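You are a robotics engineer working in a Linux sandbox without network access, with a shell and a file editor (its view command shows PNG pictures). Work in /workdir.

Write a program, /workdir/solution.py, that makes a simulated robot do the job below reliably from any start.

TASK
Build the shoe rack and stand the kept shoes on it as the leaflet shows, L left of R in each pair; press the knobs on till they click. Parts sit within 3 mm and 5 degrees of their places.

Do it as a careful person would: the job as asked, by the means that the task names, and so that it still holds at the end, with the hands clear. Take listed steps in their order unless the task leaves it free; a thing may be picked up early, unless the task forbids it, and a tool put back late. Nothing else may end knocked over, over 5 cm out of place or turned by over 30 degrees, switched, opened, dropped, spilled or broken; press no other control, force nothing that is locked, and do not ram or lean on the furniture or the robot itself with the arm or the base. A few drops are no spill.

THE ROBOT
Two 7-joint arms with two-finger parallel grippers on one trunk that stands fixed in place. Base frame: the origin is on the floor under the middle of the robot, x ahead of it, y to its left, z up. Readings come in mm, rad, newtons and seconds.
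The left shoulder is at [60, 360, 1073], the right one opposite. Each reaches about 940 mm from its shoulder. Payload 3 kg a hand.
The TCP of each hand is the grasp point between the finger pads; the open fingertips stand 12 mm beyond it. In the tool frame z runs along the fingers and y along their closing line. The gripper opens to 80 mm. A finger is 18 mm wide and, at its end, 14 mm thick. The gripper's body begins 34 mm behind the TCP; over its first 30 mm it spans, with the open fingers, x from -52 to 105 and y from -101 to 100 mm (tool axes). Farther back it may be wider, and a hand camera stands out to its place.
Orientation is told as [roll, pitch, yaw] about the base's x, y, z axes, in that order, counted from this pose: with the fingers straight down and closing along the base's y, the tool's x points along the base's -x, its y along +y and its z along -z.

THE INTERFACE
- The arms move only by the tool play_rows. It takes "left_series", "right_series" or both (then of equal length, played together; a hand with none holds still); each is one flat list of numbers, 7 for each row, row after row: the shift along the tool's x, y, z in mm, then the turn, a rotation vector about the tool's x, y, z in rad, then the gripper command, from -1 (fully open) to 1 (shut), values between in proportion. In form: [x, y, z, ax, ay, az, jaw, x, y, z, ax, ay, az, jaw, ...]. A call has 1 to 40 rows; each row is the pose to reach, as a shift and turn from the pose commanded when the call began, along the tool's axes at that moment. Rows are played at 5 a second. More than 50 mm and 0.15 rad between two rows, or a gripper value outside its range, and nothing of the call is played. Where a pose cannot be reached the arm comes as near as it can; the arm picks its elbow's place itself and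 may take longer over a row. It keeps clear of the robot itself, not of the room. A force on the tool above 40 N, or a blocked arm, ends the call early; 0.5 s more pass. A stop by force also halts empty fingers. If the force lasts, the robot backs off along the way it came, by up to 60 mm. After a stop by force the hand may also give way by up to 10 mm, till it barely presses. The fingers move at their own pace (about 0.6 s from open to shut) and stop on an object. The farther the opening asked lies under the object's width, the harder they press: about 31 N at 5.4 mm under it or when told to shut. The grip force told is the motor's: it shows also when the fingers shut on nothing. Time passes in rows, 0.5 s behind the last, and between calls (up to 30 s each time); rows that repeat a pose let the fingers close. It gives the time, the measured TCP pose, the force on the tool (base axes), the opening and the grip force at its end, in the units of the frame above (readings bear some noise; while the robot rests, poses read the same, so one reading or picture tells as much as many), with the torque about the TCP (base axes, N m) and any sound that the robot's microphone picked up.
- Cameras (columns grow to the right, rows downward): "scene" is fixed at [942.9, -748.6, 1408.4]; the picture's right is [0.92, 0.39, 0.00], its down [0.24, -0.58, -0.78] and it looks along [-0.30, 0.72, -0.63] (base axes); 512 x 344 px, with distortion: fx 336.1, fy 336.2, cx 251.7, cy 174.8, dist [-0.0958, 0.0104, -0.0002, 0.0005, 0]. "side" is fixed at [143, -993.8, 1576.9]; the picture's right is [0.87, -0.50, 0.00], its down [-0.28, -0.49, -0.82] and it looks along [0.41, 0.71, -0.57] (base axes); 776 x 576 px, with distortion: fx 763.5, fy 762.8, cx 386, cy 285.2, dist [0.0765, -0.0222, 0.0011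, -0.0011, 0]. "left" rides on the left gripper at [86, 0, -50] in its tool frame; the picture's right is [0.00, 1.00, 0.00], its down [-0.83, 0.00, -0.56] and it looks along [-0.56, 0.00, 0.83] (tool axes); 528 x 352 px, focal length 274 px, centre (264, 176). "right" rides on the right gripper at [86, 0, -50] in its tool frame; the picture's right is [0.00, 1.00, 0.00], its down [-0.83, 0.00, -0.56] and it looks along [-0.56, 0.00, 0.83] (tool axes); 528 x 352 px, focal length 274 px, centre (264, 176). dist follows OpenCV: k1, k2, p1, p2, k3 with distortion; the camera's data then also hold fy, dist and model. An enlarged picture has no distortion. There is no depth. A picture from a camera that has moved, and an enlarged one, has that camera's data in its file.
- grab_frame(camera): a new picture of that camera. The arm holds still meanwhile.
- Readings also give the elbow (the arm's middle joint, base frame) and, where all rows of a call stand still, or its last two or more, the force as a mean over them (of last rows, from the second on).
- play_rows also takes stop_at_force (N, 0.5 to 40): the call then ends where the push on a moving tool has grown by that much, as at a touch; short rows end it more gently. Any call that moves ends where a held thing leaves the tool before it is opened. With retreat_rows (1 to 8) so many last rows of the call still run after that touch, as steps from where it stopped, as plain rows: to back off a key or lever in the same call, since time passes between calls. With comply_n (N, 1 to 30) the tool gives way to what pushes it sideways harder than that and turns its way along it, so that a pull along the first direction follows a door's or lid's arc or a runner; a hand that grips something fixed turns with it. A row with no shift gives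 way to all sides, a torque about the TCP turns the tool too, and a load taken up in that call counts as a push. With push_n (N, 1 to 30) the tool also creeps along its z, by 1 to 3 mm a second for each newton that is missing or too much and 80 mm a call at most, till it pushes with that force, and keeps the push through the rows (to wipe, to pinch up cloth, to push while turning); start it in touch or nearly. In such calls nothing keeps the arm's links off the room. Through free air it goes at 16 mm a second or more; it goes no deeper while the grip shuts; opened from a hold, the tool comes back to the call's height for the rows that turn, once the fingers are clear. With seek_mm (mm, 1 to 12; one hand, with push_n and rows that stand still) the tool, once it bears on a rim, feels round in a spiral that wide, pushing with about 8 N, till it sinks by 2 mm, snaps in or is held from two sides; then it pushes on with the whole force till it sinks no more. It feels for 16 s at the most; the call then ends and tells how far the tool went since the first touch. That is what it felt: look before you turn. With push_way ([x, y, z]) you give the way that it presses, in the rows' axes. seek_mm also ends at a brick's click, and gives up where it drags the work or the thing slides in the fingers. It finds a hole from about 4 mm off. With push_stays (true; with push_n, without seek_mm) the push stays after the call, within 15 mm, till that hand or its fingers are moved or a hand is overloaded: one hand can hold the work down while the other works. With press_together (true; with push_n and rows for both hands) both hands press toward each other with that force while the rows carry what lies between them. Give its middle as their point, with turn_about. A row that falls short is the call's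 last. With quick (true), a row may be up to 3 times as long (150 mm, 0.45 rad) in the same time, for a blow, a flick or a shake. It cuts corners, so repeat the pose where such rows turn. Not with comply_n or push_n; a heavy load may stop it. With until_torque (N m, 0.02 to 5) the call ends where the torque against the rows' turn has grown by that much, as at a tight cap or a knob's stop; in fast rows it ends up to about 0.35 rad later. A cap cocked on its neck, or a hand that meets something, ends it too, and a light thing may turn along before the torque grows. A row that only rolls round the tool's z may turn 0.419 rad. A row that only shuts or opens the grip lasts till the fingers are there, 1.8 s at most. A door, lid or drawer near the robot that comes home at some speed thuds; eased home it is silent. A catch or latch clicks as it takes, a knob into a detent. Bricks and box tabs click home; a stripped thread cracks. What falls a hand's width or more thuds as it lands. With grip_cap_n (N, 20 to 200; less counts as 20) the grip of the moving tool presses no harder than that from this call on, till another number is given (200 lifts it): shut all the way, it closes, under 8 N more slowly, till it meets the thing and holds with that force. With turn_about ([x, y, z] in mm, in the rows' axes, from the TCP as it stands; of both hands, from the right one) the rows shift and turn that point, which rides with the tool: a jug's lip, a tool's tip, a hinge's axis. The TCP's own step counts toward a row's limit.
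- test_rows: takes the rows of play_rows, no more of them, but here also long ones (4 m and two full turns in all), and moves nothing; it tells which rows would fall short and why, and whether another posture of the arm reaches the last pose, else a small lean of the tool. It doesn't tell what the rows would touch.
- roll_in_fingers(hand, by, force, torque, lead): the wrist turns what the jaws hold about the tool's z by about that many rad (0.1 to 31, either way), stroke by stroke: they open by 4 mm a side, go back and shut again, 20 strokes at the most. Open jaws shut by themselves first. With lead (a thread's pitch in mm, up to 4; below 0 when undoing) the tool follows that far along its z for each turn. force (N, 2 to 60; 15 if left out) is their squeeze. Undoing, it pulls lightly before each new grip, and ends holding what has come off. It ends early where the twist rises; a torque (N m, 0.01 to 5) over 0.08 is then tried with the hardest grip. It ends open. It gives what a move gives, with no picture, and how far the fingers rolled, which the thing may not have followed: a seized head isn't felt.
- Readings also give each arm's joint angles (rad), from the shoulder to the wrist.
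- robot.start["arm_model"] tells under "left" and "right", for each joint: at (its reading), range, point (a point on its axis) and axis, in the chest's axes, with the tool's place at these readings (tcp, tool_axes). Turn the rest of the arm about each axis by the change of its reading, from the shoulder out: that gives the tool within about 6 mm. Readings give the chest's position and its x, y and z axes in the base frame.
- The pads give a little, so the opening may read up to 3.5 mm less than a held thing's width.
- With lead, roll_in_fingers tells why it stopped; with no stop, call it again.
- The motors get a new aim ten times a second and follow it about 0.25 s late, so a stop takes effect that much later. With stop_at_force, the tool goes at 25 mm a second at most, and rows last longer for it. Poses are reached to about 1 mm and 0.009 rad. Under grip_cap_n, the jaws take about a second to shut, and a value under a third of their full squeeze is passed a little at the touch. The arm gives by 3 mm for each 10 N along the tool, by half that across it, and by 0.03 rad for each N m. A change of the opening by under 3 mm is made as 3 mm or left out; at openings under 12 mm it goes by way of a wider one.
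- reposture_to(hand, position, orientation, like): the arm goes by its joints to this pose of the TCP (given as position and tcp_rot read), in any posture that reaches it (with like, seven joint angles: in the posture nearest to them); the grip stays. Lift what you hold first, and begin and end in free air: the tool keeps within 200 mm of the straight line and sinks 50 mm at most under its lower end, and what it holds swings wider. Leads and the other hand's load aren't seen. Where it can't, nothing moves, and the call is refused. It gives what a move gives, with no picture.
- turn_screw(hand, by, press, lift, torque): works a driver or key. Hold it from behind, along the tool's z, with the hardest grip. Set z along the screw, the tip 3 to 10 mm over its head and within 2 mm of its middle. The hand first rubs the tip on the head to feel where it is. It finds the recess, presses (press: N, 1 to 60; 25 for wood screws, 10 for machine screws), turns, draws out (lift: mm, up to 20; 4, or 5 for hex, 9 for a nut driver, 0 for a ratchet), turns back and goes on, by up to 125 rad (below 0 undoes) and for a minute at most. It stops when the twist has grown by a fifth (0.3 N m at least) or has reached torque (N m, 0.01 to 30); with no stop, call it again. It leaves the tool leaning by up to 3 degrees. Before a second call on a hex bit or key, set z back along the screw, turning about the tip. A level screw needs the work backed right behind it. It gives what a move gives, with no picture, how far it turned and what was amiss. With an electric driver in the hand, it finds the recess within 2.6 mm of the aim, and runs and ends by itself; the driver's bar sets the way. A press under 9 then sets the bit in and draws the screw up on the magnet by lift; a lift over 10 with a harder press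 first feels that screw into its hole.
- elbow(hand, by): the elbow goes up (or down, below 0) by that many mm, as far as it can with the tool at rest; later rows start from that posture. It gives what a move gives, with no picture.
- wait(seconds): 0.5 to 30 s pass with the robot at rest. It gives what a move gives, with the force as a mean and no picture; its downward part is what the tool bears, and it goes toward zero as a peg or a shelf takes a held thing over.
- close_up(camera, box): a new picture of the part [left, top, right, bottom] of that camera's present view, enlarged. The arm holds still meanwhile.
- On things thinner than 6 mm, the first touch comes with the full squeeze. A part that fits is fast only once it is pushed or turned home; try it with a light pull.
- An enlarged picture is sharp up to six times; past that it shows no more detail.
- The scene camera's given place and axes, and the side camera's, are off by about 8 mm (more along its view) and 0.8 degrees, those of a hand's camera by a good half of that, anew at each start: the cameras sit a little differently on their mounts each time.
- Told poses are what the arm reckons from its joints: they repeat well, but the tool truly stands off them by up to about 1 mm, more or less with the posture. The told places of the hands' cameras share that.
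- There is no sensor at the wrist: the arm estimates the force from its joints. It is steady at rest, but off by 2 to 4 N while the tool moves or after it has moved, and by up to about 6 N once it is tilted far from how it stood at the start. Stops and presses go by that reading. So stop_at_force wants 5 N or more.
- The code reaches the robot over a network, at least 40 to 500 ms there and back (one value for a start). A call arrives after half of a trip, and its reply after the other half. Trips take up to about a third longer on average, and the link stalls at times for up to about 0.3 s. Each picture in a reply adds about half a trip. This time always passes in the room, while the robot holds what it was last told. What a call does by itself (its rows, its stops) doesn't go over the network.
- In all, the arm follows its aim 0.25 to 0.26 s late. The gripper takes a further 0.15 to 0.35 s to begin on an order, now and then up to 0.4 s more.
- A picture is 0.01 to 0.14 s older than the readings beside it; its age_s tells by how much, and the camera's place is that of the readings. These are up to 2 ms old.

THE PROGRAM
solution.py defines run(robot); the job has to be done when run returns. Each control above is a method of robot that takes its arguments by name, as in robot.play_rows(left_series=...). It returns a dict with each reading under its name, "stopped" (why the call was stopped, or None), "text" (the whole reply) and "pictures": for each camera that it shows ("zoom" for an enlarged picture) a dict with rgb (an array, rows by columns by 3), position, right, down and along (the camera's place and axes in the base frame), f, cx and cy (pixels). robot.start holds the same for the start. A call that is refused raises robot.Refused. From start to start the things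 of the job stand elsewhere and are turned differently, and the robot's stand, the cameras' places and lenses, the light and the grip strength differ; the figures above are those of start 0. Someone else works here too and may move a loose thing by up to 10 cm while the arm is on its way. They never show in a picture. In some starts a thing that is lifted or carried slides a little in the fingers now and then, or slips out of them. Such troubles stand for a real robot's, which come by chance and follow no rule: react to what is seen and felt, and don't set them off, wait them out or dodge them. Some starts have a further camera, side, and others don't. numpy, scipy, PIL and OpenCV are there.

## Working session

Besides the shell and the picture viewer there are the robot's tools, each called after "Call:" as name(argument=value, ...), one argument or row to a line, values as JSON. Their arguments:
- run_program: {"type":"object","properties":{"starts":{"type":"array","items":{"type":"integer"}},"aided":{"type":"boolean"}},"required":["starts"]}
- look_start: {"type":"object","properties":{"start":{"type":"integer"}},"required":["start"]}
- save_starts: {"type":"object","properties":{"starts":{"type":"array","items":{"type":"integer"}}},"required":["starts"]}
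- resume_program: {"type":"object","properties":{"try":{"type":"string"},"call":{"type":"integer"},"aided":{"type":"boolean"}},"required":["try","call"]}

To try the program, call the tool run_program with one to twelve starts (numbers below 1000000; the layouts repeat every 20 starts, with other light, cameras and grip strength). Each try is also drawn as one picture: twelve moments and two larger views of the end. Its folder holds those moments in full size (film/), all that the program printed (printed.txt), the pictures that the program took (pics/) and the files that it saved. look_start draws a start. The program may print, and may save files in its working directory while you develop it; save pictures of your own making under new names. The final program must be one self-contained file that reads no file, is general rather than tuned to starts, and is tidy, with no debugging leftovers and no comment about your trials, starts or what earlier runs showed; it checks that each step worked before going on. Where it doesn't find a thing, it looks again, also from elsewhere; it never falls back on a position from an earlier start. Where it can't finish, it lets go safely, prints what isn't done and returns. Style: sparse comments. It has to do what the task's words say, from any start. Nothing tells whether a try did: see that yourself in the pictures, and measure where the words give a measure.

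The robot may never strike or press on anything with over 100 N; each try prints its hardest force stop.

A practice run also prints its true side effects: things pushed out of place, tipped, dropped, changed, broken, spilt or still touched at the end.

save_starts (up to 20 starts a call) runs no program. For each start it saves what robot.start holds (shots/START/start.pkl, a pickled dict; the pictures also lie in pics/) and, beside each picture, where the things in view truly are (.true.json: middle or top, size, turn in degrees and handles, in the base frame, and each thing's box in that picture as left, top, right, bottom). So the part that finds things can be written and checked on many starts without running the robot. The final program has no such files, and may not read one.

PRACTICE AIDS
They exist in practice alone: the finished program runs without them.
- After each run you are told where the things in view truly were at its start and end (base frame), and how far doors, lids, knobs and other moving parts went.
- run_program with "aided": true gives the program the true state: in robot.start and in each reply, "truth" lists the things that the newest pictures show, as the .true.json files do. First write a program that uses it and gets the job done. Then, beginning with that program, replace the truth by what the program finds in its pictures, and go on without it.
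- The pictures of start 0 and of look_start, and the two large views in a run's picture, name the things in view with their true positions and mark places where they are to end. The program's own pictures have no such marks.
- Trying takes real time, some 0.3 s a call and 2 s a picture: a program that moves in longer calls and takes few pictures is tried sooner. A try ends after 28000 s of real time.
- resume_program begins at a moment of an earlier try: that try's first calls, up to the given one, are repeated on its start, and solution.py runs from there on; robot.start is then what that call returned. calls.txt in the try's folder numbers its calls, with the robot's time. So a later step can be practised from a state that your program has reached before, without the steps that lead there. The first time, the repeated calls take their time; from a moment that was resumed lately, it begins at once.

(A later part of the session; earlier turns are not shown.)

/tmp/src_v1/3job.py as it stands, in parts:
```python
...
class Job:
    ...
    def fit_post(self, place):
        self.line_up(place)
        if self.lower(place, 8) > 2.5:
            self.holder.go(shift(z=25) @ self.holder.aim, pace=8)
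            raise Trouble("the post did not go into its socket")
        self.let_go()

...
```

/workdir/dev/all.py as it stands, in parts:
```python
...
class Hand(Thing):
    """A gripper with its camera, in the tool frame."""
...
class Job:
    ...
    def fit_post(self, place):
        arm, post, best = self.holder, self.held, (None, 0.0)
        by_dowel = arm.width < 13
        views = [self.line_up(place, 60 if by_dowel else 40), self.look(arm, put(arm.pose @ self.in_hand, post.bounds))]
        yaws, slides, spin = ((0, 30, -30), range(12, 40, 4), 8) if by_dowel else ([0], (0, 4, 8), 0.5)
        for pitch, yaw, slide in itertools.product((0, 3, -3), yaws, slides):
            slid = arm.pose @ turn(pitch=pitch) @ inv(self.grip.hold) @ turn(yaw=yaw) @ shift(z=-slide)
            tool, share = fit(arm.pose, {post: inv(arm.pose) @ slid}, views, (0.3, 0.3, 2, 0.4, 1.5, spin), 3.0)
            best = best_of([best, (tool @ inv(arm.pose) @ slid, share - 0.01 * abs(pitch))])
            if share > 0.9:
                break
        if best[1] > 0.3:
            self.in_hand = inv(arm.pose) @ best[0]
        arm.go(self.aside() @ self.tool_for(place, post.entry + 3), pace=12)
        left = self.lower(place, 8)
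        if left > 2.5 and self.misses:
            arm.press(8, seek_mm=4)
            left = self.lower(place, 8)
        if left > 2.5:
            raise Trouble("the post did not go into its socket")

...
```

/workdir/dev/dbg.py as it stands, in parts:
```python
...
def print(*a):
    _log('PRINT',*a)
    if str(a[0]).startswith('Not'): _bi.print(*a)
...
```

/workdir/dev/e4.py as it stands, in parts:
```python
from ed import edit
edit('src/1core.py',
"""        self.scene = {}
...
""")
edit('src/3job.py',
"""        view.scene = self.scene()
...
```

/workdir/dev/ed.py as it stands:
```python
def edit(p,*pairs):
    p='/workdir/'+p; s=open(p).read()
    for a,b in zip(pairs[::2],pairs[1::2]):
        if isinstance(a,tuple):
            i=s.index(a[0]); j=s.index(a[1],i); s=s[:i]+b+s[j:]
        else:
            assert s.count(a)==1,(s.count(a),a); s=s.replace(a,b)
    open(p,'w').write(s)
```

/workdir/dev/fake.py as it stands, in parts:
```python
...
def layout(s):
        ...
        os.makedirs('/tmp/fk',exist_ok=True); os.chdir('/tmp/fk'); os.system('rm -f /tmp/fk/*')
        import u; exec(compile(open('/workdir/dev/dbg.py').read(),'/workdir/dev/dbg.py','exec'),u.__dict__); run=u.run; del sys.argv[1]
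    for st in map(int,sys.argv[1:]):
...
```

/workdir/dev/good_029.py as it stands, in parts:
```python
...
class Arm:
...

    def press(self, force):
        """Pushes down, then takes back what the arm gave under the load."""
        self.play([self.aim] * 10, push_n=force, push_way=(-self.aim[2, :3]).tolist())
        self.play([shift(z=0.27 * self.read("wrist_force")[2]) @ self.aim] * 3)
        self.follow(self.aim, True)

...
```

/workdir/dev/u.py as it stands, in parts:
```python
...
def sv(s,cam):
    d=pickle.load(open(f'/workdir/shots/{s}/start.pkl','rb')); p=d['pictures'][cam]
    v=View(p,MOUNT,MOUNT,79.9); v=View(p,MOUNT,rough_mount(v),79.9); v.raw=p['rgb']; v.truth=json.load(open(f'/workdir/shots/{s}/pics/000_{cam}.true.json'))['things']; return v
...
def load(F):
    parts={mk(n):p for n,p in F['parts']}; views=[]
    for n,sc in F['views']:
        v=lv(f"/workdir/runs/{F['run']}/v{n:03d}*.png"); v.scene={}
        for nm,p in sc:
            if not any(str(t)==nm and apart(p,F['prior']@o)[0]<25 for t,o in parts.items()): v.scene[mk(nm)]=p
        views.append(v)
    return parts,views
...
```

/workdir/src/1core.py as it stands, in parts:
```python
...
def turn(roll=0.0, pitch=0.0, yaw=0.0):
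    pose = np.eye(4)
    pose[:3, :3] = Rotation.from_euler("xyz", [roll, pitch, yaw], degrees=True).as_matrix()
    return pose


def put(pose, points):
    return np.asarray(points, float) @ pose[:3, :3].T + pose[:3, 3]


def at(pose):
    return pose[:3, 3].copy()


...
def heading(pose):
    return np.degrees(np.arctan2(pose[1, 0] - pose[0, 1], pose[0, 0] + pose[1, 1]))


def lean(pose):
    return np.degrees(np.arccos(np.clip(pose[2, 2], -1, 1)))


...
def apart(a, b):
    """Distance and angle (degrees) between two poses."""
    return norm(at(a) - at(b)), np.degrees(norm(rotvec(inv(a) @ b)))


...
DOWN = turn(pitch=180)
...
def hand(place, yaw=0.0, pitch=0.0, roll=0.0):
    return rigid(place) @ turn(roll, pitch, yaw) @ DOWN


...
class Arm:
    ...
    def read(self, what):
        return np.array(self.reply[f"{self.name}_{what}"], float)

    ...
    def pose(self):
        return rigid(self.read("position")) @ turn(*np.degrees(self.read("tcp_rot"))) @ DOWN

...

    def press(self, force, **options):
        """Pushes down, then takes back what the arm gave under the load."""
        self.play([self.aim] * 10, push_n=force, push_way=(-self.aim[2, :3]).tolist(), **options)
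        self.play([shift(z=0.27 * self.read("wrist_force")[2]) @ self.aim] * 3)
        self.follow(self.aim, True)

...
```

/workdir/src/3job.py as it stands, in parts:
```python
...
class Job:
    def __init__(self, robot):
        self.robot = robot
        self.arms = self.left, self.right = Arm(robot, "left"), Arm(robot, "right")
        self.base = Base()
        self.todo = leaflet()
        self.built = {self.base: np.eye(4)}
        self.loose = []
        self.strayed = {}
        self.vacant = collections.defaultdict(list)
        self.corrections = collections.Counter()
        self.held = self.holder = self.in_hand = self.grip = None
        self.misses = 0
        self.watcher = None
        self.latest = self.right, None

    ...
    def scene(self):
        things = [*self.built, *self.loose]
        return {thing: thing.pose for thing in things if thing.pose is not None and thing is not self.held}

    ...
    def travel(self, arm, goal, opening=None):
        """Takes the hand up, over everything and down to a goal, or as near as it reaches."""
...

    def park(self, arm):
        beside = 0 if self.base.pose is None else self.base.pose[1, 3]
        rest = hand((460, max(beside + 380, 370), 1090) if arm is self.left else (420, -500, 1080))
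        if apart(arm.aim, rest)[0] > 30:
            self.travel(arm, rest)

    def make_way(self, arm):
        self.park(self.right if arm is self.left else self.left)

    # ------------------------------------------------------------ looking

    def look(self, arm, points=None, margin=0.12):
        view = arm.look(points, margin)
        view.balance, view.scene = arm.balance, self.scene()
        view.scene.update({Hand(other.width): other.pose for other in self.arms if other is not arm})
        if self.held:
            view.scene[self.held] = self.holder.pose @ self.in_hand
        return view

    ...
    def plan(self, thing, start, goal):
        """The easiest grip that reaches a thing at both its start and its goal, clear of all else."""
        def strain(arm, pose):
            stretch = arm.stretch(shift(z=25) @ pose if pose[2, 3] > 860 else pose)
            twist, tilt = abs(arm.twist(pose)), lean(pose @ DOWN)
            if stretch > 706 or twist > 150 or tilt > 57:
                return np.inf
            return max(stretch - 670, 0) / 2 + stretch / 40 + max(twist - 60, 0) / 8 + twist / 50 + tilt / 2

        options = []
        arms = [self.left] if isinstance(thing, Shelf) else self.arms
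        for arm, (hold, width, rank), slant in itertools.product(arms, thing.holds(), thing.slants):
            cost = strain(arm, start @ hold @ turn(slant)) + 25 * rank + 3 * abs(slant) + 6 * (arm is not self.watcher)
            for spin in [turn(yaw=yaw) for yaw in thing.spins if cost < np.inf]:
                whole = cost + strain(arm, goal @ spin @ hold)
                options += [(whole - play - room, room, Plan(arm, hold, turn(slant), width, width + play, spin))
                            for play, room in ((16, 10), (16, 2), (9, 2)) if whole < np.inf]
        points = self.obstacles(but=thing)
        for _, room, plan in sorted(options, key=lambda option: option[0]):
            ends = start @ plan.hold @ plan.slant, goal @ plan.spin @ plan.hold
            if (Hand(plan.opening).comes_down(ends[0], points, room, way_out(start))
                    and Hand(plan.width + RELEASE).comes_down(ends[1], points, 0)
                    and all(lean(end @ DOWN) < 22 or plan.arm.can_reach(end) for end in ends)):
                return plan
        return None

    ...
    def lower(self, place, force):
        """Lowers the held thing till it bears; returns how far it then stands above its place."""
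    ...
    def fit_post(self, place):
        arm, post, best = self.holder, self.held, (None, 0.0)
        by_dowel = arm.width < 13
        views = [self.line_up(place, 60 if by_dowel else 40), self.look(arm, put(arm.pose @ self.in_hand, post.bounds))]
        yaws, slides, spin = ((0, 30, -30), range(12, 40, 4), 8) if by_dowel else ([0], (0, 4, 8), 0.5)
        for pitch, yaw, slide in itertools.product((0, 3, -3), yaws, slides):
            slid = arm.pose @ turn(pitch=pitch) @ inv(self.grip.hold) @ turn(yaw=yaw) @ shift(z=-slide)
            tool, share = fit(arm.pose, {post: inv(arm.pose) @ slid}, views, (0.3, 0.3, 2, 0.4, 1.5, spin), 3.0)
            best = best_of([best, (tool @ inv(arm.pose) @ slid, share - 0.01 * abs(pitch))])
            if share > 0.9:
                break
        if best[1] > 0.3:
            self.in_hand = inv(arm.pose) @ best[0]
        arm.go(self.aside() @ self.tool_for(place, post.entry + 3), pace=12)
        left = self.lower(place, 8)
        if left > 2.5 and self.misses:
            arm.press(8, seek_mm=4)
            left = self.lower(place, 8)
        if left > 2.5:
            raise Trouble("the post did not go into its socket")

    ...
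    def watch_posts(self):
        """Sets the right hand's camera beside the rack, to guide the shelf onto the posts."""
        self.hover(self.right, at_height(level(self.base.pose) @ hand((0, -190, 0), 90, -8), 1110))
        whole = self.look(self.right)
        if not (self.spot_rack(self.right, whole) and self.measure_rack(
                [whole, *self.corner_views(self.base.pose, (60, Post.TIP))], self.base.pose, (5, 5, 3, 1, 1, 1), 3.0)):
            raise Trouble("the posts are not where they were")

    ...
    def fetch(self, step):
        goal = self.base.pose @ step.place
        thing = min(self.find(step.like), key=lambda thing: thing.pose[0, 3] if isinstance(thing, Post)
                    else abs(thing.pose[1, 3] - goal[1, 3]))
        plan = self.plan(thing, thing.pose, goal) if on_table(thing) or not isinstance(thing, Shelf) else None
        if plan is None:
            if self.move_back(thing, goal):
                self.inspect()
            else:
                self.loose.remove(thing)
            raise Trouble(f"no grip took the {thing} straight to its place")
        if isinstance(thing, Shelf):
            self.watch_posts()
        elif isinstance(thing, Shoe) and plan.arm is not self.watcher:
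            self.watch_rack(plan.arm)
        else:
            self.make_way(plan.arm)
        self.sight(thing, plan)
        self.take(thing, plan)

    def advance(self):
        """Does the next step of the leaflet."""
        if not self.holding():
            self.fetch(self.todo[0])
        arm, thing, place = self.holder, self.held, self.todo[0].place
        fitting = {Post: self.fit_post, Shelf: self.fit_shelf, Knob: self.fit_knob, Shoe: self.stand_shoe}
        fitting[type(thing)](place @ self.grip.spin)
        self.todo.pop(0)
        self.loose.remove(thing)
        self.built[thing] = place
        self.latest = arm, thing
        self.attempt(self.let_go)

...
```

Call:
run_program(
  starts=[40,43,51,54,48,46],
  aided=true,
)

```text
start 40: the program ran to its end; ended at 1289 s after 618 calls; force stops 0; side effects: none; picture: runs/034_start40/film.png
truly, at the start (base frame, mm): shoe rack base middle [789.0, 9.0, 757.0], turned -92.0 degrees; slatted rack shelf middle [745.0, 428.0, 751.0], turned 59.0 degrees; rack post middle [618.0, 214.0, 823.0], turned -87.0 degrees; rack post middle [692.0, 217.0, 823.0], turned -87.0 degrees; rack post middle [767.0, 221.0, 823.0], turned -87.0 degrees; rack post middle [842.0, 225.0, 823.0], turned -87.0 degrees; toddler boot middle [791.0, -397.0, 784.0], turned -87.0 degrees; toddler boot middle [633.0, -227.0, 784.0], turned -94.0 degrees; toddler strap shoe middle [623.0, -303.0, 767.0], turned 91.0 degrees; toddler strap shoe middle [795.0, -230.0, 767.0], turned -93.0 degrees; toddler trainer middle [629.0, -394.0, 774.0], turned -95.0 degrees; toddler trainer middle [793.0, -313.0, 774.0], turned -89.0 degrees; rack knob middle [601.0, 47.0, 756.0], turned 93.0 degrees;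 rack knob middle [605.0, -7.0, 756.0], turned 93.0 degrees; rack knob middle [608.0, -60.0, 756.0], turned 93.0 degrees; rack knob middle [611.0, -114.0, 756.0], turned 93.0 degrees
truly, at the end (base frame, mm): shoe rack base middle [789.0, 9.0, 757.0], turned -92.0 degrees; slatted rack shelf middle [789.0, 9.0, 890.0], turned -2.0 degrees; rack post middle [853.0, -140.0, 835.0], turned -92.0 degrees; rack post middle [862.0, 154.0, 835.0], turned -92.0 degrees; rack post middle [717.0, -136.0, 835.0], turned -92.0 degrees; rack post middle [726.0, 158.0, 835.0], turned -92.0 degrees; toddler boot middle [789.0, 41.0, 801.0], turned -91.0 degrees; toddler boot middle [787.0, -23.0, 801.0], turned -92.0 degrees; toddler strap shoe middle [792.0, 107.0, 911.0], turned -91.0 degrees; toddler strap shoe middle [789.0, 45.0, 911.0], turned -91.0 degrees; toddler trainer middle [788.0, -26.0, 918.0], turned -91.0 degrees; toddler trainer middle [787.0, -89.0, 918.0], turned -90.0 degrees; rack knob middle [862.0, 154.0, 914.0], turned 125.0 degrees; rack knob middle [717.0, -136.0, 914.0], turned 94.0 degrees; rack knob middle [726.0, 158.0, 914.0], turned 66.0 degrees; rack knob middle [853.0, -140.0, 914.0], turned 63.0 degrees

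start 43: the program ran to its end; ended at 1128 s after 524 calls; force stops 0; side effects: tot trainer r was dropped, not set down; tot trainer l was dropped, not set down; tier high was dropped, not set down; tot strap r was dropped, not set down; picture: runs/034_start43/film.png
truly, at the start (base frame, mm): shoe rack base middle [653.0, -47.0, 757.0], turned -92.0 degrees; slatted rack shelf middle [693.0, 367.0, 751.0], turned -95.0 degrees; rack post middle [498.0, 185.0, 823.0], turned -93.0 degrees; rack post middle [573.0, 182.0, 823.0], turned -93.0 degrees; rack post middle [648.0, 178.0, 823.0], turned -93.0 degrees; rack post middle [723.0, 175.0, 823.0], turned -93.0 degrees; toddler boot middle [691.0, -458.0, 784.0], turned -88.0 degrees; toddler boot middle [535.0, -285.0, 784.0], turned -95.0 degrees; toddler strap shoe middle [532.0, -369.0, 767.0], turned -89.0 degrees; toddler strap shoe middle [697.0, -291.0, 767.0], turned -94.0 degrees; toddler trainer middle [529.0, -452.0, 774.0], turned -96.0 degrees; toddler trainer middle [694.0, -374.0, 774.0], turned -90.0 degrees; rack knob middle [468.0, 7.0, 756.0], turned 98.0 degrees; rack knob middle [476.0, -46.0, 756.0], turned 98.0 degrees; rack knob middle [483.0, -100.0, 756.0], turned 98.0 degrees; rack knob middle [490.0, -153.0, 756.0], turned 98.0 degrees
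truly, at the end (base frame, mm): shoe rack base middle [653.0, -47.0, 757.0], turned -92.0 degrees; slatted rack shelf middle [652.0, -47.0, 890.0], turned 178.0 degrees; rack post middle [715.0, -197.0, 835.0], turned -3.0 degrees; rack post middle [727.0, 97.0, 835.0], turned 177.0 degrees; rack post middle [578.0, -191.0, 835.0], turned 178.0 degrees; rack post middle [591.0, 103.0, 835.0], turned -92.0 degrees; toddler boot middle [653.0, -16.0, 801.0], turned -91.0 degrees; toddler boot middle [650.0, -80.0, 801.0], turned -93.0 degrees; toddler strap shoe middle [657.0, 52.0, 911.0], turned -92.0 degrees; toddler strap shoe middle [653.0, -11.0, 911.0], turned -93.0 degrees; toddler trainer middle [650.0, -82.0, 918.0], turned -92.0 degrees; toddler trainer middle [648.0, -145.0, 918.0], turned -92.0 degrees; rack knob middle [727.0, 97.0, 914.0], turned 89.0 degrees; rack knob middle [591.0, 103.0, 914.0], turned 164.0 degrees; rack knob middle [578.0, -191.0, 914.0], turned 126.0 degrees; rack knob middle [715.0, -197.0, 914.0], turned 124.0 degrees

start 51: the program ran to its end; ended at 1253 s after 530 calls; force stops 0; side effects: tot trainer r was dropped, not set down; tot strap l was dropped, not set down; tot strap r was dropped, not set down; picture: runs/034_start51/film.png
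truly, at the start (base frame, mm): shoe rack base middle [623.0, -57.0, 757.0], turned -96.0 degrees; slatted rack shelf middle [578.0, 340.0, 751.0], turned 98.0 degrees; rack post middle [439.0, 183.0, 823.0], turned -88.0 degrees; rack post middle [513.0, 186.0, 823.0], turned -88.0 degrees; rack post middle [588.0, 189.0, 823.0], turned -88.0 degrees; rack post middle [663.0, 192.0, 823.0], turned -88.0 degrees; toddler boot middle [626.0, -457.0, 784.0], turned -86.0 degrees; toddler boot middle [465.0, -289.0, 784.0], turned -93.0 degrees; toddler strap shoe middle [464.0, -373.0, 767.0], turned -87.0 degrees; toddler strap shoe middle [627.0, -290.0, 767.0], turned -92.0 degrees; toddler trainer middle [464.0, -456.0, 774.0], turned -94.0 degrees; toddler trainer middle [626.0, -373.0, 774.0], turned -88.0 degrees; rack knob middle [434.0, 15.0, 756.0], turned 88.0 degrees; rack knob middle [432.0, -39.0, 756.0], turned 88.0 degrees; rack knob middle [430.0, -93.0, 756.0], turned 88.0 degrees; rack knob middle [429.0, -147.0, 756.0], turned 88.0 degrees
truly, at the end (base frame, mm): shoe rack base middle [622.0, -57.0, 757.0], turned -95.0 degrees; slatted rack shelf middle [622.0, -57.0, 890.0], turned -5.0 degrees; rack post middle [676.0, -210.0, 835.0], turned -5.0 degrees; rack post middle [704.0, 83.0, 835.0], turned 174.0 degrees; rack post middle [541.0, -197.0, 835.0], turned 174.0 degrees; rack post middle [569.0, 96.0, 835.0], turned -95.0 degrees; toddler boot middle [626.0, -27.0, 801.0], turned -94.0 degrees; toddler boot middle [620.0, -90.0, 801.0], turned -96.0 degrees; toddler strap shoe middle [633.0, 39.0, 911.0], turned -95.0 degrees; toddler strap shoe middle [625.0, -23.0, 911.0], turned -96.0 degrees; toddler trainer middle [618.0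, -93.0, 918.0], turned -95.0 degrees; toddler trainer middle [614.0, -156.0, 918.0], turned -96.0 degrees; rack knob middle [704.0, 83.0, 914.0], turned 110.0 degrees; rack knob middle [569.0, 96.0, 914.0], turned 90.0 degrees; rack knob middle [541.0, -197.0, 914.0], turned 84.0 degrees; rack knob middle [676.0, -210.0, 914.0], turned 99.0 degrees

start 54: the program ran to its end; ended at 236 s after 112 calls; force stops 0; side effects: none; picture: runs/034_start54/film.png
truly, at the start (base frame, mm): shoe rack base middle [604.0, 9.0, 757.0], turned -92.0 degrees; slatted rack shelf middle [554.0, 446.0, 751.0], turned 3.0 degrees; rack post middle [465.0, 237.0, 823.0], turned -93.0 degrees; rack post middle [539.0, 233.0, 823.0], turned -93.0 degrees; rack post middle [614.0, 230.0, 823.0], turned -93.0 degrees; rack post middle [689.0, 226.0, 823.0], turned -93.0 degrees; toddler boot middle [636.0, -401.0, 784.0], turned -84.0 degrees; toddler boot middle [468.0, -240.0, 784.0], turned -91.0 degrees; toddler strap shoe middle [471.0, -324.0, 767.0], turned -85.0 degrees; toddler strap shoe middle [630.0, -234.0, 767.0], turned -90.0 degrees; toddler trainer middle [474.0, -407.0, 774.0], turned -92.0 degrees; toddler trainer middle [633.0, -317.0, 774.0], turned -86.0 degrees; rack knob middle [444.0, 60.0, 756.0], turned 82.0 degrees; rack knob middle [436.0, 7.0, 756.0], turned 82.0 degrees; rack knob middle [429.0, -47.0, 756.0], turned 82.0 degrees; rack knob middle [421.0, -100.0, 756.0], turned 82.0 degrees
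truly, at the end (base frame, mm): shoe rack base middle [604.0, 9.0, 757.0], turned -92.0 degrees; slatted rack shelf middle [554.0, 446.0, 751.0], turned 3.0 degrees; rack post middle [465.0, 237.0, 823.0], turned -93.0 degrees; rack post middle [539.0, 233.0, 823.0], turned -93.0 degrees; rack post middle [614.0, 230.0, 823.0], turned -93.0 degrees; rack post middle [689.0, 226.0, 823.0], turned -93.0 degrees; toddler boot middle [605.0, 40.0, 801.0], turned -92.0 degrees; toddler boot middle [603.0, -23.0, 801.0], turned -93.0 degrees; toddler strap shoe middle [471.0, -324.0, 767.0], turned -85.0 degrees; toddler strap shoe middle [630.0, -234.0, 767.0], turned -90.0 degrees; toddler trainer middle [474.0, -407.0, 774.0], turned -92.0 degrees; toddler trainer middle [633.0, -317.0, 774.0], turned -86.0 degrees; rack knob middle [444.0, 60.0, 756.0], turned 82.0 degrees; rack knob middle [436.0, 7.0, 756.0], turned 82.0 degrees; rack knob middle [429.0, -47.0, 756.0], turned 82.0 degrees; rack knob middle [421.0, -100.0, 756.0], turned 82.0 degrees
Not done: post, post, post, post, shelf, knob, knob, knob, knob, strap shoe L, strap shoe R, trainer L, trainer R

start 48: the program ran to its end; ended at 1431 s after 618 calls; force stops 0; side effects: tier high was dropped, not set down; tot strap r was dropped, not set down; tot trainer l was dropped, not set down; tot strap l was dropped, not set down; picture: runs/034_start48/film.png
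truly, at the start (base frame, mm): shoe rack base middle [712.0, 105.0, 757.0], turned -84.0 degrees; slatted rack shelf middle [677.0, 522.0, 751.0], turned 105.0 degrees; rack post middle [532.0, 326.0, 823.0], turned -89.0 degrees; rack post middle [607.0, 327.0, 823.0], turned -89.0 degrees; rack post middle [682.0, 328.0, 823.0], turned -89.0 degrees; rack post middle [757.0, 329.0, 823.0], turned -89.0 degrees; toddler boot middle [739.0, -303.0, 784.0], turned -86.0 degrees; toddler boot middle [577.0, -136.0, 784.0], turned -93.0 degrees; toddler strap shoe middle [577.0, -220.0, 767.0], turned -87.0 degrees; toddler strap shoe middle [739.0, -136.0, 767.0], turned -92.0 degrees; toddler trainer middle [577.0, -303.0, 774.0], turned -94.0 degrees; toddler trainer middle [739.0, -219.0, 774.0], turned -88.0 degrees; rack knob middle [529.0, 146.0, 756.0], turned 87.0 degrees; rack knob middle [526.0, 92.0, 756.0], turned 87.0 degrees; rack knob middle [524.0, 38.0, 756.0], turned 87.0 degrees; rack knob middle [521.0, -16.0, 756.0], turned 87.0 degrees
truly, at the end (base frame, mm): shoe rack base middle [712.0, 105.0, 757.0], turned -84.0 degrees; slatted rack shelf middle [712.0, 104.0, 890.0], turned 6.0 degrees; rack post middle [796.0, -34.0, 835.0], turned -84.0 degrees; rack post middle [763.0, 258.0, 835.0], turned -173.0 degrees; rack post middle [661.0, -49.0, 835.0], turned -174.0 degrees; rack post middle [628.0, 243.0, 835.0], turned -83.0 degrees; toddler boot middle [709.0, 136.0, 801.0], turned -83.0 degrees; toddler boot middle [716.0, 73.0, 801.0], turned -84.0 degrees; toddler strap shoe middle [701.0, 202.0, 911.0], turned -84.0 degrees; toddler strap shoe middle [707.0, 140.0, 911.0], turned -83.0 degrees; toddler trainer middle [715.0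, 69.0, 918.0], turned -83.0 degrees; toddler trainer middle [723.0, 7.0, 918.0], turned -84.0 degrees; rack knob middle [763.0, 258.0, 914.0], turned 62.0 degrees; rack knob middle [628.0, 243.0, 914.0], turned 65.0 degrees; rack knob middle [661.0, -49.0, 914.0], turned 87.0 degrees; rack knob middle [796.0, -34.0, 914.0], turned 34.0 degrees

start 46: the program ran to its end; ended at 1196 s after 555 calls; force stops 0; side effects: tier high was dropped, not set down; tot trainer r was dropped, not set down; tot strap l was dropped, not set down; picture: runs/034_start46/film.png
truly, at the start (base frame, mm): shoe rack base middle [586.0, 100.0, 757.0], turned -91.0 degrees; slatted rack shelf middle [521.0, 493.0, 751.0], turned -100.0 degrees; rack post middle [417.0, 333.0, 823.0], turned -94.0 degrees; rack post middle [492.0, 329.0, 823.0], turned -94.0 degrees; rack post middle [567.0, 324.0, 823.0], turned -94.0 degrees; rack post middle [642.0, 320.0, 823.0], turned -94.0 degrees; toddler boot middle [587.0, -299.0, 784.0], turned -88.0 degrees; toddler boot middle [430.0, -127.0, 784.0], turned -95.0 degrees; toddler strap shoe middle [427.0, -211.0, 767.0], turned -89.0 degrees; toddler strap shoe middle [592.0, -132.0, 767.0], turned -94.0 degrees; toddler trainer middle [425.0, -294.0, 774.0], turned -96.0 degrees; toddler trainer middle [589.0, -215.0, 774.0], turned -90.0 degrees; rack knob middle [430.0, 200.0, 756.0], turned 81.0 degrees; rack knob middle [422.0, 146.0, 756.0], turned 81.0 degrees; rack knob middle [414.0, 93.0, 756.0], turned 81.0 degrees; rack knob middle [405.0, 40.0, 756.0], turned 81.0 degrees
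truly, at the end (base frame, mm): shoe rack base middle [586.0, 100.0, 757.0], turned -91.0 degrees; slatted rack shelf middle [585.0, 100.0, 890.0], turned 179.0 degrees; rack post middle [651.0, -48.0, 835.0], turned 178.0 degrees; rack post middle [657.0, 246.0, 835.0], turned 179.0 degrees; rack post middle [515.0, -46.0, 835.0], turned 179.0 degrees; rack post middle [521.0, 248.0, 835.0], turned -91.0 degrees; toddler boot middle [586.0, 132.0, 801.0], turned -89.0 degrees; toddler boot middle [584.0, 69.0, 801.0], turned -91.0 degrees; toddler strap shoe middle [585.0, 198.0, 911.0], turned -91.0 degrees; toddler strap shoe middle [585.0, 135.0, 911.0], turned -91.0 degrees; toddler trainer middle [586.0, 66.0, 918.0], turned -91.0 degrees; toddler trainer middle [584.0, 2.0, 918.0], turned -91.0 degrees; rack knob middle [657.0, 246.0, 914.0], turned 53.0 degrees; rack knob middle [521.0, 248.0, 914.0], turned 40.0 degrees; rack knob middle [515.0, -46.0, 914.0], turned 28.0 degrees; rack knob middle [651.0, -48.0, 914.0], turned 16.0 degrees
```

```bash
cd /workdir; dev/pr 034 | sed 's/post did not go into its socket/MISS/g; s/DROP \([a-zA-Z ]*\)[^;]*;/DROP \1;/g' | cut -c1-700; dev/lg 034_start54 78 112 | cut -c1-170 | head -30; grep -h "press " runs/034*/log.txt | grep -v "w 2[0-9]" | cut -c1-200 | head -24
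```

```text
40: 54 OUT; 147 MISS;+ 214 DROP shelf ; 214 held thing left tool; 238 no grip took shelf straight to its place; 330 knob is not where it was; 402 fingers met something over strap shoe L; 423 DROP strap shoe L ; 423 held thing left tool; 486 DROP strap shoe R ; 486 held thing left tool; 543 DROP trainer L ; 543 held thing left tool; 594 DROP trainer R ; 594 held thing left tool;
43: 92 MISS; 188 DROP shelf ; 188 held thing left tool; 207 no grip took shelf straight to its place; 351 DROP strap shoe L ; 351 held thing left tool; 414 DROP strap shoe R ; 414 held thing left tool; 464 DROP trainer L ; 464 held thing left tool; 500 DROP trainer R ; 500 held thing left tool;
46: 130 MISS; 174 shelf is not where it was; 207 DROP shelf ; 207 held thing left tool; 235 no grip took shelf straight to its place; 375 DROP strap shoe L ; 375 held thing left tool; 431 DROP strap shoe R ; 431 held thing left tool; 495 DROP trainer L ; 495 held thing left tool; 530 DROP trainer R ; 530 held thing left tool;
48: 168 MISS;++ 225 DROP shelf ; 225 held thing left tool; 246 no grip took shelf straight to its place; 355 knob needs another grip where it is now; 360 knob is not where it was; 395 DROP strap shoe L ; 395 held thing left tool; 438 DROP strap shoe R ; 438 held thing left tool; 501 DROP trainer L ; 501 held thing left tool; 562 DROP trainer R ; 562 held thing left tool;
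51: 103 MISS;+ 202 DROP shelf ; 202 held thing left tool; 224 no grip took shelf straight to its place; 366 DROP strap shoe L ; 366 held thing left tool; 403 DROP strap shoe R ; 403 held thing left tool; 454 DROP trainer L ; 454 held thing left tool; 491 DROP trainer R ; 491 held thing left tool;
54: 96 right arm fell short;+++++++ 112 Not done: post, post, post, post, shelf, knob, knob, kn;
 78 fit87 attempt-sight boot L [34] s0.67 [-1.4 2.9 -0.] [0. -0. 2.9] err [-0.5 3.7] z 0.1 yaw 3.5 tilt 0.0/0
 78 fit88 attempt-sight boot R [34] s0.85 [-1.3 1.4 0.2] [0. -0.1 0.] err [-0.5 2.2] z 0.3 yaw 0.6 tilt 0.1/0
 78 fit89 attempt-sight boot R [34] s0.86 [-0. -0.1 0.1] [0. -0. -0.1] err [-0.5 2.1] z 0.4 yaw 0.5 tilt 0.1/0
 80 fit90 attempt-sight boot L [34, 35] s0.64 [-0.2 1.1 -0.1] [0. -0. 2.4] err [-0.6 3.3] z 0.2 yaw 3.0 tilt 0.0/0
 80 fit91 attempt-sight boot R [34, 35] s0.85 [0.1 -0.2 0.2] [0. -0.2 0.] err [-0.5 2.1] z 0.5 yaw 0.6 tilt 0.2/0
 80 fit92 attempt-sight boot R [35] s0.86 [0.1 -0.1 0.1] [0. -0.1 -0.2] err [-0.4 1.9] z 0.6 yaw 0.4 tilt 0.2/0
 83 take-feel right [569.4, -21.0, 841.4] [0. -0. 88.] F [-0.2, -1.0, 1.0] w 63.6 0.0 t188 el [231 -206 1304]
 84 take-jaws right [569.4, -20.5, 842.6] [-0. -0. 88.] F [-3.5, -0.5, 3.1] w 47.5 31.3 t190 el [231 -207 1305]
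 87 lower-feel right [569.8, -19.7, 845.2] [-0. -0. 88.] F [0.1, -0.8, 0.2] w 46.8 29.1 TOUCH t197 el [231 -209 1306]
 91 fit93 rack [36] s0.96 [-0.2 -0.6 0.1] [0.1 0. 0.] err [-0.6 0.2] z -0.2 yaw -0.1 tilt 0.1/0
 91 fit94 attempt-inspect boot L [36] s0.71 [0.4 0.3 0.1] [-0. -0. 0.8] err [-0.1 0.9] z 0.1 yaw 0.7 tilt 0.1/0
 92 fit95 attempt-inspect boot R [37] s0.69 [1.3 -0.4 0.2] [-0. -0.1 0.2] err [0.5 0.2] z 0.0 yaw 1.1 tilt 0.1/0
 96 PRINT Trouble: the right arm fell short
 98 PRINT Trouble: the right arm fell short
 100 PRINT Trouble: the right arm fell short
 102 PRINT Trouble: the right arm fell short
 104 PRINT Trouble: the right arm fell short
 106 PRINT Trouble: the right arm fell short
 108 PRINT Trouble: the right arm fell short
 110 PRINT Trouble: the right arm fell short
 112 PRINT Not done: post, post, post, post, shelf, knob, knob, knob, knob, strap shoe L, strap shoe R, trainer L, trainer R
 155 fit_post-press left [717.1, -136.5, 880.2] [ -0. -21.  -1.] F [-1.1, -0.6, 0.9] w 17.5 39.3 stopped in row 10 (left hand): it sank and bears again, or is held from two sides; the com  t327 el [ 3
 177 fit_post-press left [626.7, 245.3, 893.6] [  0.  -0. -85.] F [-2.9, 0.1, 7.1] w 17.4 24.7   t400 el [ 239  327 1343]
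 188 fit_post-press left [631.1, 243.9, 892.8] [  1.   0. -84.] F [-3.3, 1.0, 9.1] w 17.4 25.0   t433 el [ 242  327 1343]
```

```bash
cd /workdir && awk '$1>=88 && $1<=100' runs/034_start54/joints.txt | cut -c1-420; dev/lg 034_start48 162 198 | cut -c1-170; dev/lg 034_start51 100 114 | cut -c1-170
```

```text
88 play_ right [569 -20 845] [ 0  0 88] [ 230 -209 1307] [ 46  29 -12 113  10  37 -61] right joints allow a turn about the tool's z of: [3.665, -3.316]
89 play_ right [569 -20 900] [ 0  0 88] [ 212 -227 1329] [ 46  23 -13 113   8  43 -59] right joints allow a turn about the tool's z of: [3.665, -2.793]
90 play_ right [ 572   11 1004] [ 0  0 -2] [ 183 -227 1345] [ 57  19 -24 104   9  58  32] right joints allow a turn about the tool's z of: [1.571, -4.363]
93 play_ right [ 572   11 1004] [ 0  0 -2] [ 183 -227 1345] [ 57  19 -24 104   9  58  32] right joints allow a turn about the tool's z of: [1.571, -4.363]
94 repos right [ 572   11 1004] [ 0  0 -2] [ 200 -252 1348] [ 39  18  -3 104   1  57  37] 
95 play_ right [ 402  229 1004] [ 0  0 -3] [ 175 -176 1318] [56 26  4 91 -2 62 64] right hand out of reach, approached as far as the arm can: row 10 (row 10: the arm would meet the other arm; short by 7.0 mm and 0.0 rad)|right joints allow a turn about the tool's z of: [1.047, -5.236]
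96 play_ right [ 402  229 1004] [ 0  0 -3] [ 175 -176 1318] [56 26  4 90 -2 62 64] right hand out of reach, approached as far as the arm can: row 1 (row 1: the arm would meet the other arm; short by 14.0 mm and 0.0 rad)|right joints allow a turn about the tool's z of: [1.047, -5.236]
97 play_ right [ 402  229 1004] [ 0  0 -3] [ 175 -176 1318] [56 26  4 90 -2 62 64] right hand out of reach, approached as far as the arm can: row 1 (row 1: the arm would meet the other arm; short by 13.0 mm and 0.0 rad)|right joints allow a turn about the tool's z of: [1.047, -5.236]
98 play_ right [ 402  229 1004] [ 0  0 -3] [ 175 -176 1318] [56 26  4 90 -2 62 64] right hand out of reach, approached as far as the arm can: row 1 (row 1: the arm would meet the other arm; short by 14.0 mm and 0.0 rad)|right joints allow a turn about the tool's z of: [1.047, -5.236]
99 play_ right [ 402  229 1004] [ 0  0 -3] [ 175 -176 1318] [56 26  4 90 -2 62 64] right hand out of reach, approached as far as the arm can: row 1 (row 1: the arm would meet the other arm; short by 13.0 mm and 0.0 rad)|right joints allow a turn about the tool's z of: [1.047, -5.236]
100 play_ right [ 402  229 1004] [ 0  0 -3] [ 175 -176 1318] [56 26  4 90 -2 62 64] right hand out of reach, approached as far as the arm can: row 1 (row 1: the arm would meet the other arm; short by 14.0 mm and 0.0 rad)|right joints allow a turn about the tool's z of: [1.047, -5.236]
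 162 take-jaws left [755.8, 327.8, 867.7] [0. -0. -89.] F [-2.2, -0.7, -0.2] w 17.4 25.3 t359 el [323 347 1265]
 165 fit144 line_up-rack [56] s0.99 [-0. -0.3 0.] [0. 0. 0.] err [-1.7 -1.3] z -0.2 yaw 0.2 tilt 0.0/0
 166 fit145 attempt-fit_post post [56, 57] s1.00 [-0.2 -0.1 0.9] [0.1 -0.2 0.1] err [-0.6 -1.6] z -0.8 yaw 0.1 tilt 0.3/1
 168 lower-feel left [626.4, 243.4, 896.8] [0. 0. -84.] F [-2.3, -1.9, -1.7] w 17.4 24.5 TOUCH t371 el [237 324 1344]
 168 PRINT Trouble: the post did not go into its socket
 169 recover-jaws left [625.2, 244.4, 896.7] [0. 0. -84.] F [-1.8, -1.0, -1.8] w 17.4 25.2 t372 el [235 325 1346]
 172 fit146 line_up-rack [58] s0.99 [0.2 0.3 0.] [0. 0. -0.] err [-1.5 -1.] z -0.2 yaw 0.2 tilt 0.0/0
 173 fit147 attempt-fit_post post [58, 59] s1.00 [-0.2 -0.1 1.3] [0.6 0.2 -0.] err [-0.4 -0.7] z -1.4 yaw 0.2 tilt 0.4/0
 175 lower-feel left [626.5, 244.7, 896.6] [0. -0. -84.] F [-3.2, 0.1, -1.3] w 17.4 24.6 TOUCH t381 el [237 326 1345]
 176 lower-feel left [625.5, 245.0, 896.6] [0. -0. -84.] F [-2.6, -1.2, -0.4] w 17.4 25.2 TOUCH t383 el [236 325 1346]
 177 fit_post-press left [626.7, 245.3, 893.6] [0. -0. -85.] F [-2.9, 0.1, 7.1] w 17.4 24.7 t400 el [239 327 1343]
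 179 lower-feel left [625.7, 244.9, 893.8] [0. -0. -84.] F [-3.0, 0.5, -0.2] w 17.4 24.7 TOUCH t403 el [238 326 1344]
 179 PRINT Trouble: the post did not go into its socket
 180 recover-jaws left [625.2, 245.6, 893.5] [1. -0. -84.] F [-1.8, 0.9, 0.1] w 17.4 24.6 t404 el [237 327 1345]
 183 fit148 line_up-rack [60] s0.92 [-0.4 0.2 0.] [0. 0. 0.] err [-1.9 -0.8] z -0.2 yaw 0.2 tilt 0.0/0
 184 fit149 attempt-fit_post post [60, 61] s0.89 [-0.1 -0.3 -0.7] [1.1 0.1 -0.] err [-0.7 -1.6] z -2.7 yaw 0.3 tilt 0.5/0
 184 fit150 attempt-fit_post post [60, 61] s0.86 [-0. -0.2 -3.1] [1.1 -0.4 0.] err [-0.7 -1.9] z -4.3 yaw 0.3 tilt 0.8/0
 184 fit151 attempt-fit_post post [60, 61] s0.63 [-0.1 -0.3 3.8] [1.1 0.2 -0.1] err [-0.8 -1.5] z -15.3 yaw 0.4 tilt 0.5/0
 184 fit152 attempt-fit_post post [60, 61] s0.65 [-0.2 -0.3 -2.] [0.3 1.1 -0.2] err [-0.6 1.5] z -1.4 yaw 0.5 tilt 3.8/0
 184 fit153 attempt-fit_post post [60, 61] s0.64 [-0.2 -0.4 5.9] [1. -2.2 -0.2] err [-0.8 -1.1] z -13.4 yaw 0.5 tilt 0.7/0
 184 fit154 attempt-fit_post post [60, 61] s0.61 [-0.2 -0.4 5.6] [0.8 -1.2 -0.3] err [-0.8 -0.2] z -17.0 yaw 0.6 tilt 1.6/0
 184 fit155 attempt-fit_post post [60, 61] s0.89 [-0.1 -0.3 -0.6] [1.1 3. -0.] err [-0.7 -1.6] z -2.9 yaw 0.3 tilt 0.5/0
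 184 fit156 attempt-fit_post post [60, 61] s0.86 [0. -0.2 -2.7] [1.1 2.4 0.1] err [-0.7 -2.] z -4.8 yaw 0.3 tilt 0.9/0
 184 fit157 attempt-fit_post post [60, 61] s0.85 [0.1 -0.2 -5.1] [1.1 2. 0.1] err [-0.7 -2.4] z -6.3 yaw 0.2 tilt 1.3/0
 186 lower-feel left [629.4, 244.4, 893.6] [1. -0. -84.] F [-1.6, -0.6, -0.6] w 17.4 25.1 TOUCH t414 el [239 327 1343]
 187 lower-feel left [629.6, 244.3, 893.6] [1. -0. -84.] F [-1.9, 0.3, -0.6] w 17.4 25.0 TOUCH t415 el [239 327 1343]
 188 fit_post-press left [631.1, 243.9, 892.8] [1. 0. -84.] F [-3.3, 1.0, 9.1] w 17.4 25.0 t433 el [242 327 1343]
 190 lower-feel left [631.1, 244.3, 892.9] [1. 0. -84.] F [-2.5, -0.2, 1.1] w 17.4 24.8 TOUCH t436 el [240 328 1342]
 190 PRINT Trouble: the post did not go into its socket
 191 recover-jaws left [631.1, 244.0, 892.9] [1. -0. -84.] F [-2.5, -0.5, 0.9] w 17.4 25.0 t437 el [240 328 1342]
 194 fit158 line_up-rack [62] s0.99 [0.7 -0.2 0.] [0. 0. -0.] err [-1.2 -0.9] z -0.2 yaw 0.2 tilt 0.0/0
 195 fit159 attempt-fit_post post [62, 63] s1.00 [-0.2 0. -2.8] [0.2 -0.1 -0.] err [0.1 -0.8] z -0.5 yaw -0.2 tilt 0.8/1
 197 lower-feel left [626.7, 243.5, 877.0] [0. -0. -84.] F [-2.3, -1.1, -0.7] w 17.4 25.3 TOUCH t447 el [248 328 1338]
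 100 fit130 attempt-fit_post post [39, 40] s1.00 [0.1 -0.2 -0.] [0. -0.1 -0.1] err [0.5 0.2] z -0.5 yaw 0.4 tilt 0.3/0
 102 lower-feel right [677.5, -208.2, 894.7] [-0. 0. 85.] F [1.0, 0.3, 0.8] w 17.2 29.1 TOUCH t232 el [274 -315 1315]
 103 lower-feel right [677.7, -208.2, 894.6] [0. 0. 85.] F [1.4, -0.1, 1.1] w 17.2 29.0 TOUCH t233 el [274 -316 1314]
 103 PRINT Trouble: the post did not go into its socket
 104 recover-jaws right [677.5, -208.1, 895.0] [0. 0. 85.] F [1.4, 0.0, 1.2] w 17.2 28.7 t235 el [273 -317 1315]
 107 fit131 line_up-rack [41] s1.00 [0. 0.1 0.] [-0. -0. -0.] err [-1.2 -0.5] z -0.2 yaw 1.0 tilt 0.0/0
 108 fit132 attempt-fit_post post [41, 42] s1.00 [0.2 -0.3 1.3] [-0. -0.1 -0.2] err [0.1 0.3] z -0.6 yaw 0.3 tilt 0.1/0
 110 lower-feel right [675.8, -207.5, 881.4] [-0. 0. 85.] F [2.5, 1.3, 1.7] w 17.2 29.0 TOUCH t245 el [279 -315 1310]
 114 fit133 rack [43] s0.95 [1.2 1. 0.1] [0. 0.1 0.1] err [0. 0.4] z -0.2 yaw 1.1 tilt 0.1/0
 114 fit134 attempt-inspect boot L [43] s0.71 [1.3 -0.4 0.2] [0. -0.1 1.] err [-0.1 0.2] z 0.1 yaw 0.1 tilt 0.1/0
 114 fit135 attempt-inspect boot R [43] s0.66 [1.5 -1.3 0.2] [-0. -0.1 0.7] err [1.8 -0.4] z 0.0 yaw 1.8 tilt 0.0/0
```

```bash
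cd /workdir && python - <<'E'
import sys; sys.path.insert(0,'dev')
from ed import edit
edit('src/1core.py','''    def press(self, force, **options):
''','''    def press(self, force):
''','push_way=(-self.aim[2, :3]).tolist(), **options)','push_way=(-self.aim[2, :3]).tolist())')
edit('src/3job.py','''        left = self.lower(place, 8)
        if left > 2.5 and self.misses:
            arm.press(8, seek_mm=4)
            left = self.lower(place, 8)
        if left > 2.5:
''','''        if self.lower(place, 8) > 2.5:
''',
('    def park(self, arm):','    # ------------------------------------------------------------ looking'),
'''    def other(self, arm):
        return self.right if arm is self.left else self.left

    def rest(self, arm):
        beside = 0 if self.base.pose is None else self.base.pose[1, 3]
        return hand((440, max(beside + 390, 370), 1090) if arm is self.left else (420, -500, 1080))

    def park(self, arm):
        if apart(arm.aim, self.rest(arm))[0] > 30:
            self.travel(arm, self.rest(arm))

    def make_way(self, arm):
        self.park(self.other(arm))

''',
'view.scene.update({Hand(other.width): other.pose for other in self.arms if other is not arm})','view.scene[Hand(self.other(arm).width)] = self.other(arm).pose',
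'''            return max(stretch - 670, 0) / 2 + stretch / 40 + max(twist - 60, 0) / 8 + twist / 50 + tilt / 2
''','''            spacing = norm((put(pose, [(0, 0, 0), (70, 0, 0)]) - at(self.rest(self.other(arm))))[:, :2], axis=1).min()
            return (max(stretch - 670, 0) / 2 + stretch / 40 + max(twist - 60, 0) / 8 + twist / 50 + tilt / 2
                    + max(205 - spacing, 0))
''',
'''            cost = strain(arm, start @ hold @ turn(slant)) + 25 * rank + 3 * abs(slant) + 6 * (arm is not self.watcher)
''','''            grasp = start @ hold @ turn(slant)
            setbacks = sum(used is arm and apart(tried, grasp)[1] < 25 for used, tried in self.tried[1:])
            cost = strain(arm, grasp) + 25 * rank + 3 * abs(slant) + 6 * (arm is not self.watcher) + 12 * setbacks
''',
'''        self.misses = 0
        self.watcher''','''        self.misses = 0
        self.tried = []
        self.watcher''',
'''        if isinstance(thing, Shelf):
            self.watch_posts()
''','''        self.tried.append((plan.arm, thing.pose @ plan.hold))
        if isinstance(thing, Shelf):
            self.watch_posts()
''',
'''        self.latest = arm, thing
''','''        self.latest, self.tried = (arm, thing), []
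''')
E
cat > dev/t31.py <<'E'
import sys; sys.path.insert(0,'/workdir/dev'); sys.argv=sys.argv[:1]
exec(open('/workdir/dev/fake.py').read().split('V0=type')[0])
import time
class R: pass
for s in range(20):
    r=R(); r.start=pickle.load(open(f'/workdir/shots/{s}/start.pkl','rb')); J=Job(r); W=layout(s)
    J.base.pose=[w for w in W if w.kind=='base'][0].pose; J.loose=[w for w in W if w.kind!='base']; J.watcher=J.right; o=[]; t=time.time()
    for st in J.todo:
        goal=J.base.pose@st.place
        th=min([w for w in J.loose if str(w)==str(st.like)],key=lambda thing: thing.pose[0, 3] if isinstance(thing, Post) else abs(thing.pose[1, 3] - goal[1, 3]))
        p=J.plan(th,th.pose,goal)
        if p:
            g=th.pose@p.hold; sp=norm((put(g,[(0,0,0),(70,0,0)])-at(J.rest(J.other(p.arm))))[:,:2],axis=1).min()
            o.append(f"{p.arm.name[0]}{heading(g@DOWN):.0f}"+(f"/{lean(g@DOWN):.0f}" if lean(g@DOWN)>1 else '')+('p' if p.width==10.5 else '')+(f'({sp:.0f})' if sp<215 else '')); J.watcher=p.arm
        else: o.append('--')
        J.loose.remove(th); J.built[th]=st.place; th.pose=goal
    print(s,' '.join(o))
E
OMP_NUM_THREADS=1 python dev/t31.py
```

```text
Traceback (most recent call last):
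  File "/workdir/dev/t31.py", line 11, in <module>
    p=J.plan(th,th.pose,goal)
  File "/workdir/dev/all.py", line 1293, in plan
    and all(lean(end @ DOWN) < 22 or plan.arm.can_reach(end) for end in ends)):
        ~~~^^^^^^^^^^^^^^^^^^^^^^^^^^^^^^^^^^^^^^^^^^^^^^^^^^^^^^^^^^^^^^^^^^
  File "/workdir/dev/all.py", line 1293, in <genexpr>
    and all(lean(end @ DOWN) < 22 or plan.arm.can_reach(end) for end in ends)):
                                     ~~~~~~~~~~~~~~~~~~^^^^^
  File "/workdir/dev/all.py", line 470, in can_reach
    return "would fall short" not in self.robot.test_rows(**self.series(poses))["text"]
                                     ^^^^^^^^^^^^^^^^^^^^
AttributeError: 'R' object has no attribute 'test_rows'
```

```bash
cd /workdir && sed -i 's/^class R: pass/class R:\n    def test_rows(s,**k): return {"text":""}/' dev/t31.py && OMP_NUM_THREADS=1 python dev/t31.py
```

```text
0 r93/7 r86 r3/20 l3/20 l3/20 l-87/7 l-31 r33/20 l-57/20 r33 l-57 r1/25 r87p r-5/7 r1
1 r94 r87 l1/14 l1 l1 l-89 l34 r51 l-9 l-39 l-39 l3 r88p r-4 r2
2 r92 r85 r91/14 l1/7 l1/14 l-89 l-2 r1/7 l-29/7 r1 l1 r1/20 -- r-6 r0
3 r92 r85 r87(194) l-3 l-3 l-93 l-5 r8 l-52 r38 r38 r1 r86p r-6 r0
4 r94 r87 r92/14(207) l2 l2 l-88 l15 r30/7 l-0 l-0 l-0 l-87/8p r88p r-4 r2
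5 r95 r88 l0/27 l0 l0 l-90 l-24 r88 l-32 l-62 l-32 l4 r89p r-3 r3
6 r92 r85 l-4 l-4 l-4 l-94 l-10 l-129 l-9 l-39 l-39 l1 r86p r-6 r0
7 r94 r87 l3/20 l3 l3 l-87 l28 r26 l-4 l-4 l-4 r3/7 r88p r-4 r2
8 r94 r87 l1/27 l1 l1 l-89 l15 r87/14 l-33 l-93 l-33 l3 r88p r-4 r2
9 r92 r85 r90/14(205) l0 l0 l-90 l-61 r117 l-63 l-63 l-63 l-89/8p r86p r-6 r0
10 r94 r87 r92/14(213) l2 l2 l-88 l-105 r32 l-28 l-28 l-28 r3/14 r88p r-4 r2
11 r94 r87 r2(187) l2 l2 l-88 l8 r118 l-92 r58 r88 r3 r88p r-4 r2
12 r96 r89 l1/14 l1 l1 l-89/7 l-75 r81 l-9 l-69 l-39 l5 r90p r-2 r4
13 r95/14 r88 l-2/14 l-2 l-2 l-92/7 l4 r27/7 l-63 l-63 l-63 l4 r89p r-3 r3
14 r96 r89 l-3/14 l-3 l-3 l-93 l-87 r22 l-8 l-38 l-38 r5 r90p r-2 r4
15 r92 r85 r91/20 l1 l1 l-89/7 l8 r6 l-24 l-24 l-24 l-89p r86p r-6 r0
16 r96 r89 l0 l0 l0 l-90 l11 l-28 l-28 l-28 l-28 l5 r90p r-2 r4
17 r94 r87 l4 l4 l4 l-86 l43 r36 l-24 r36 r36 r3 r88p r-4 r2
18 r93 r86 l0 l0 l0 l-90 l4 r26 l-4 l-4 l-4 l2 r87p r-5 r1
19 r94 r87 r4/7 l4/7 l4/27 l-86 l9 r53/7 l-7/7 r53 l-37 r3/7 r84/8p r-4 r2
```

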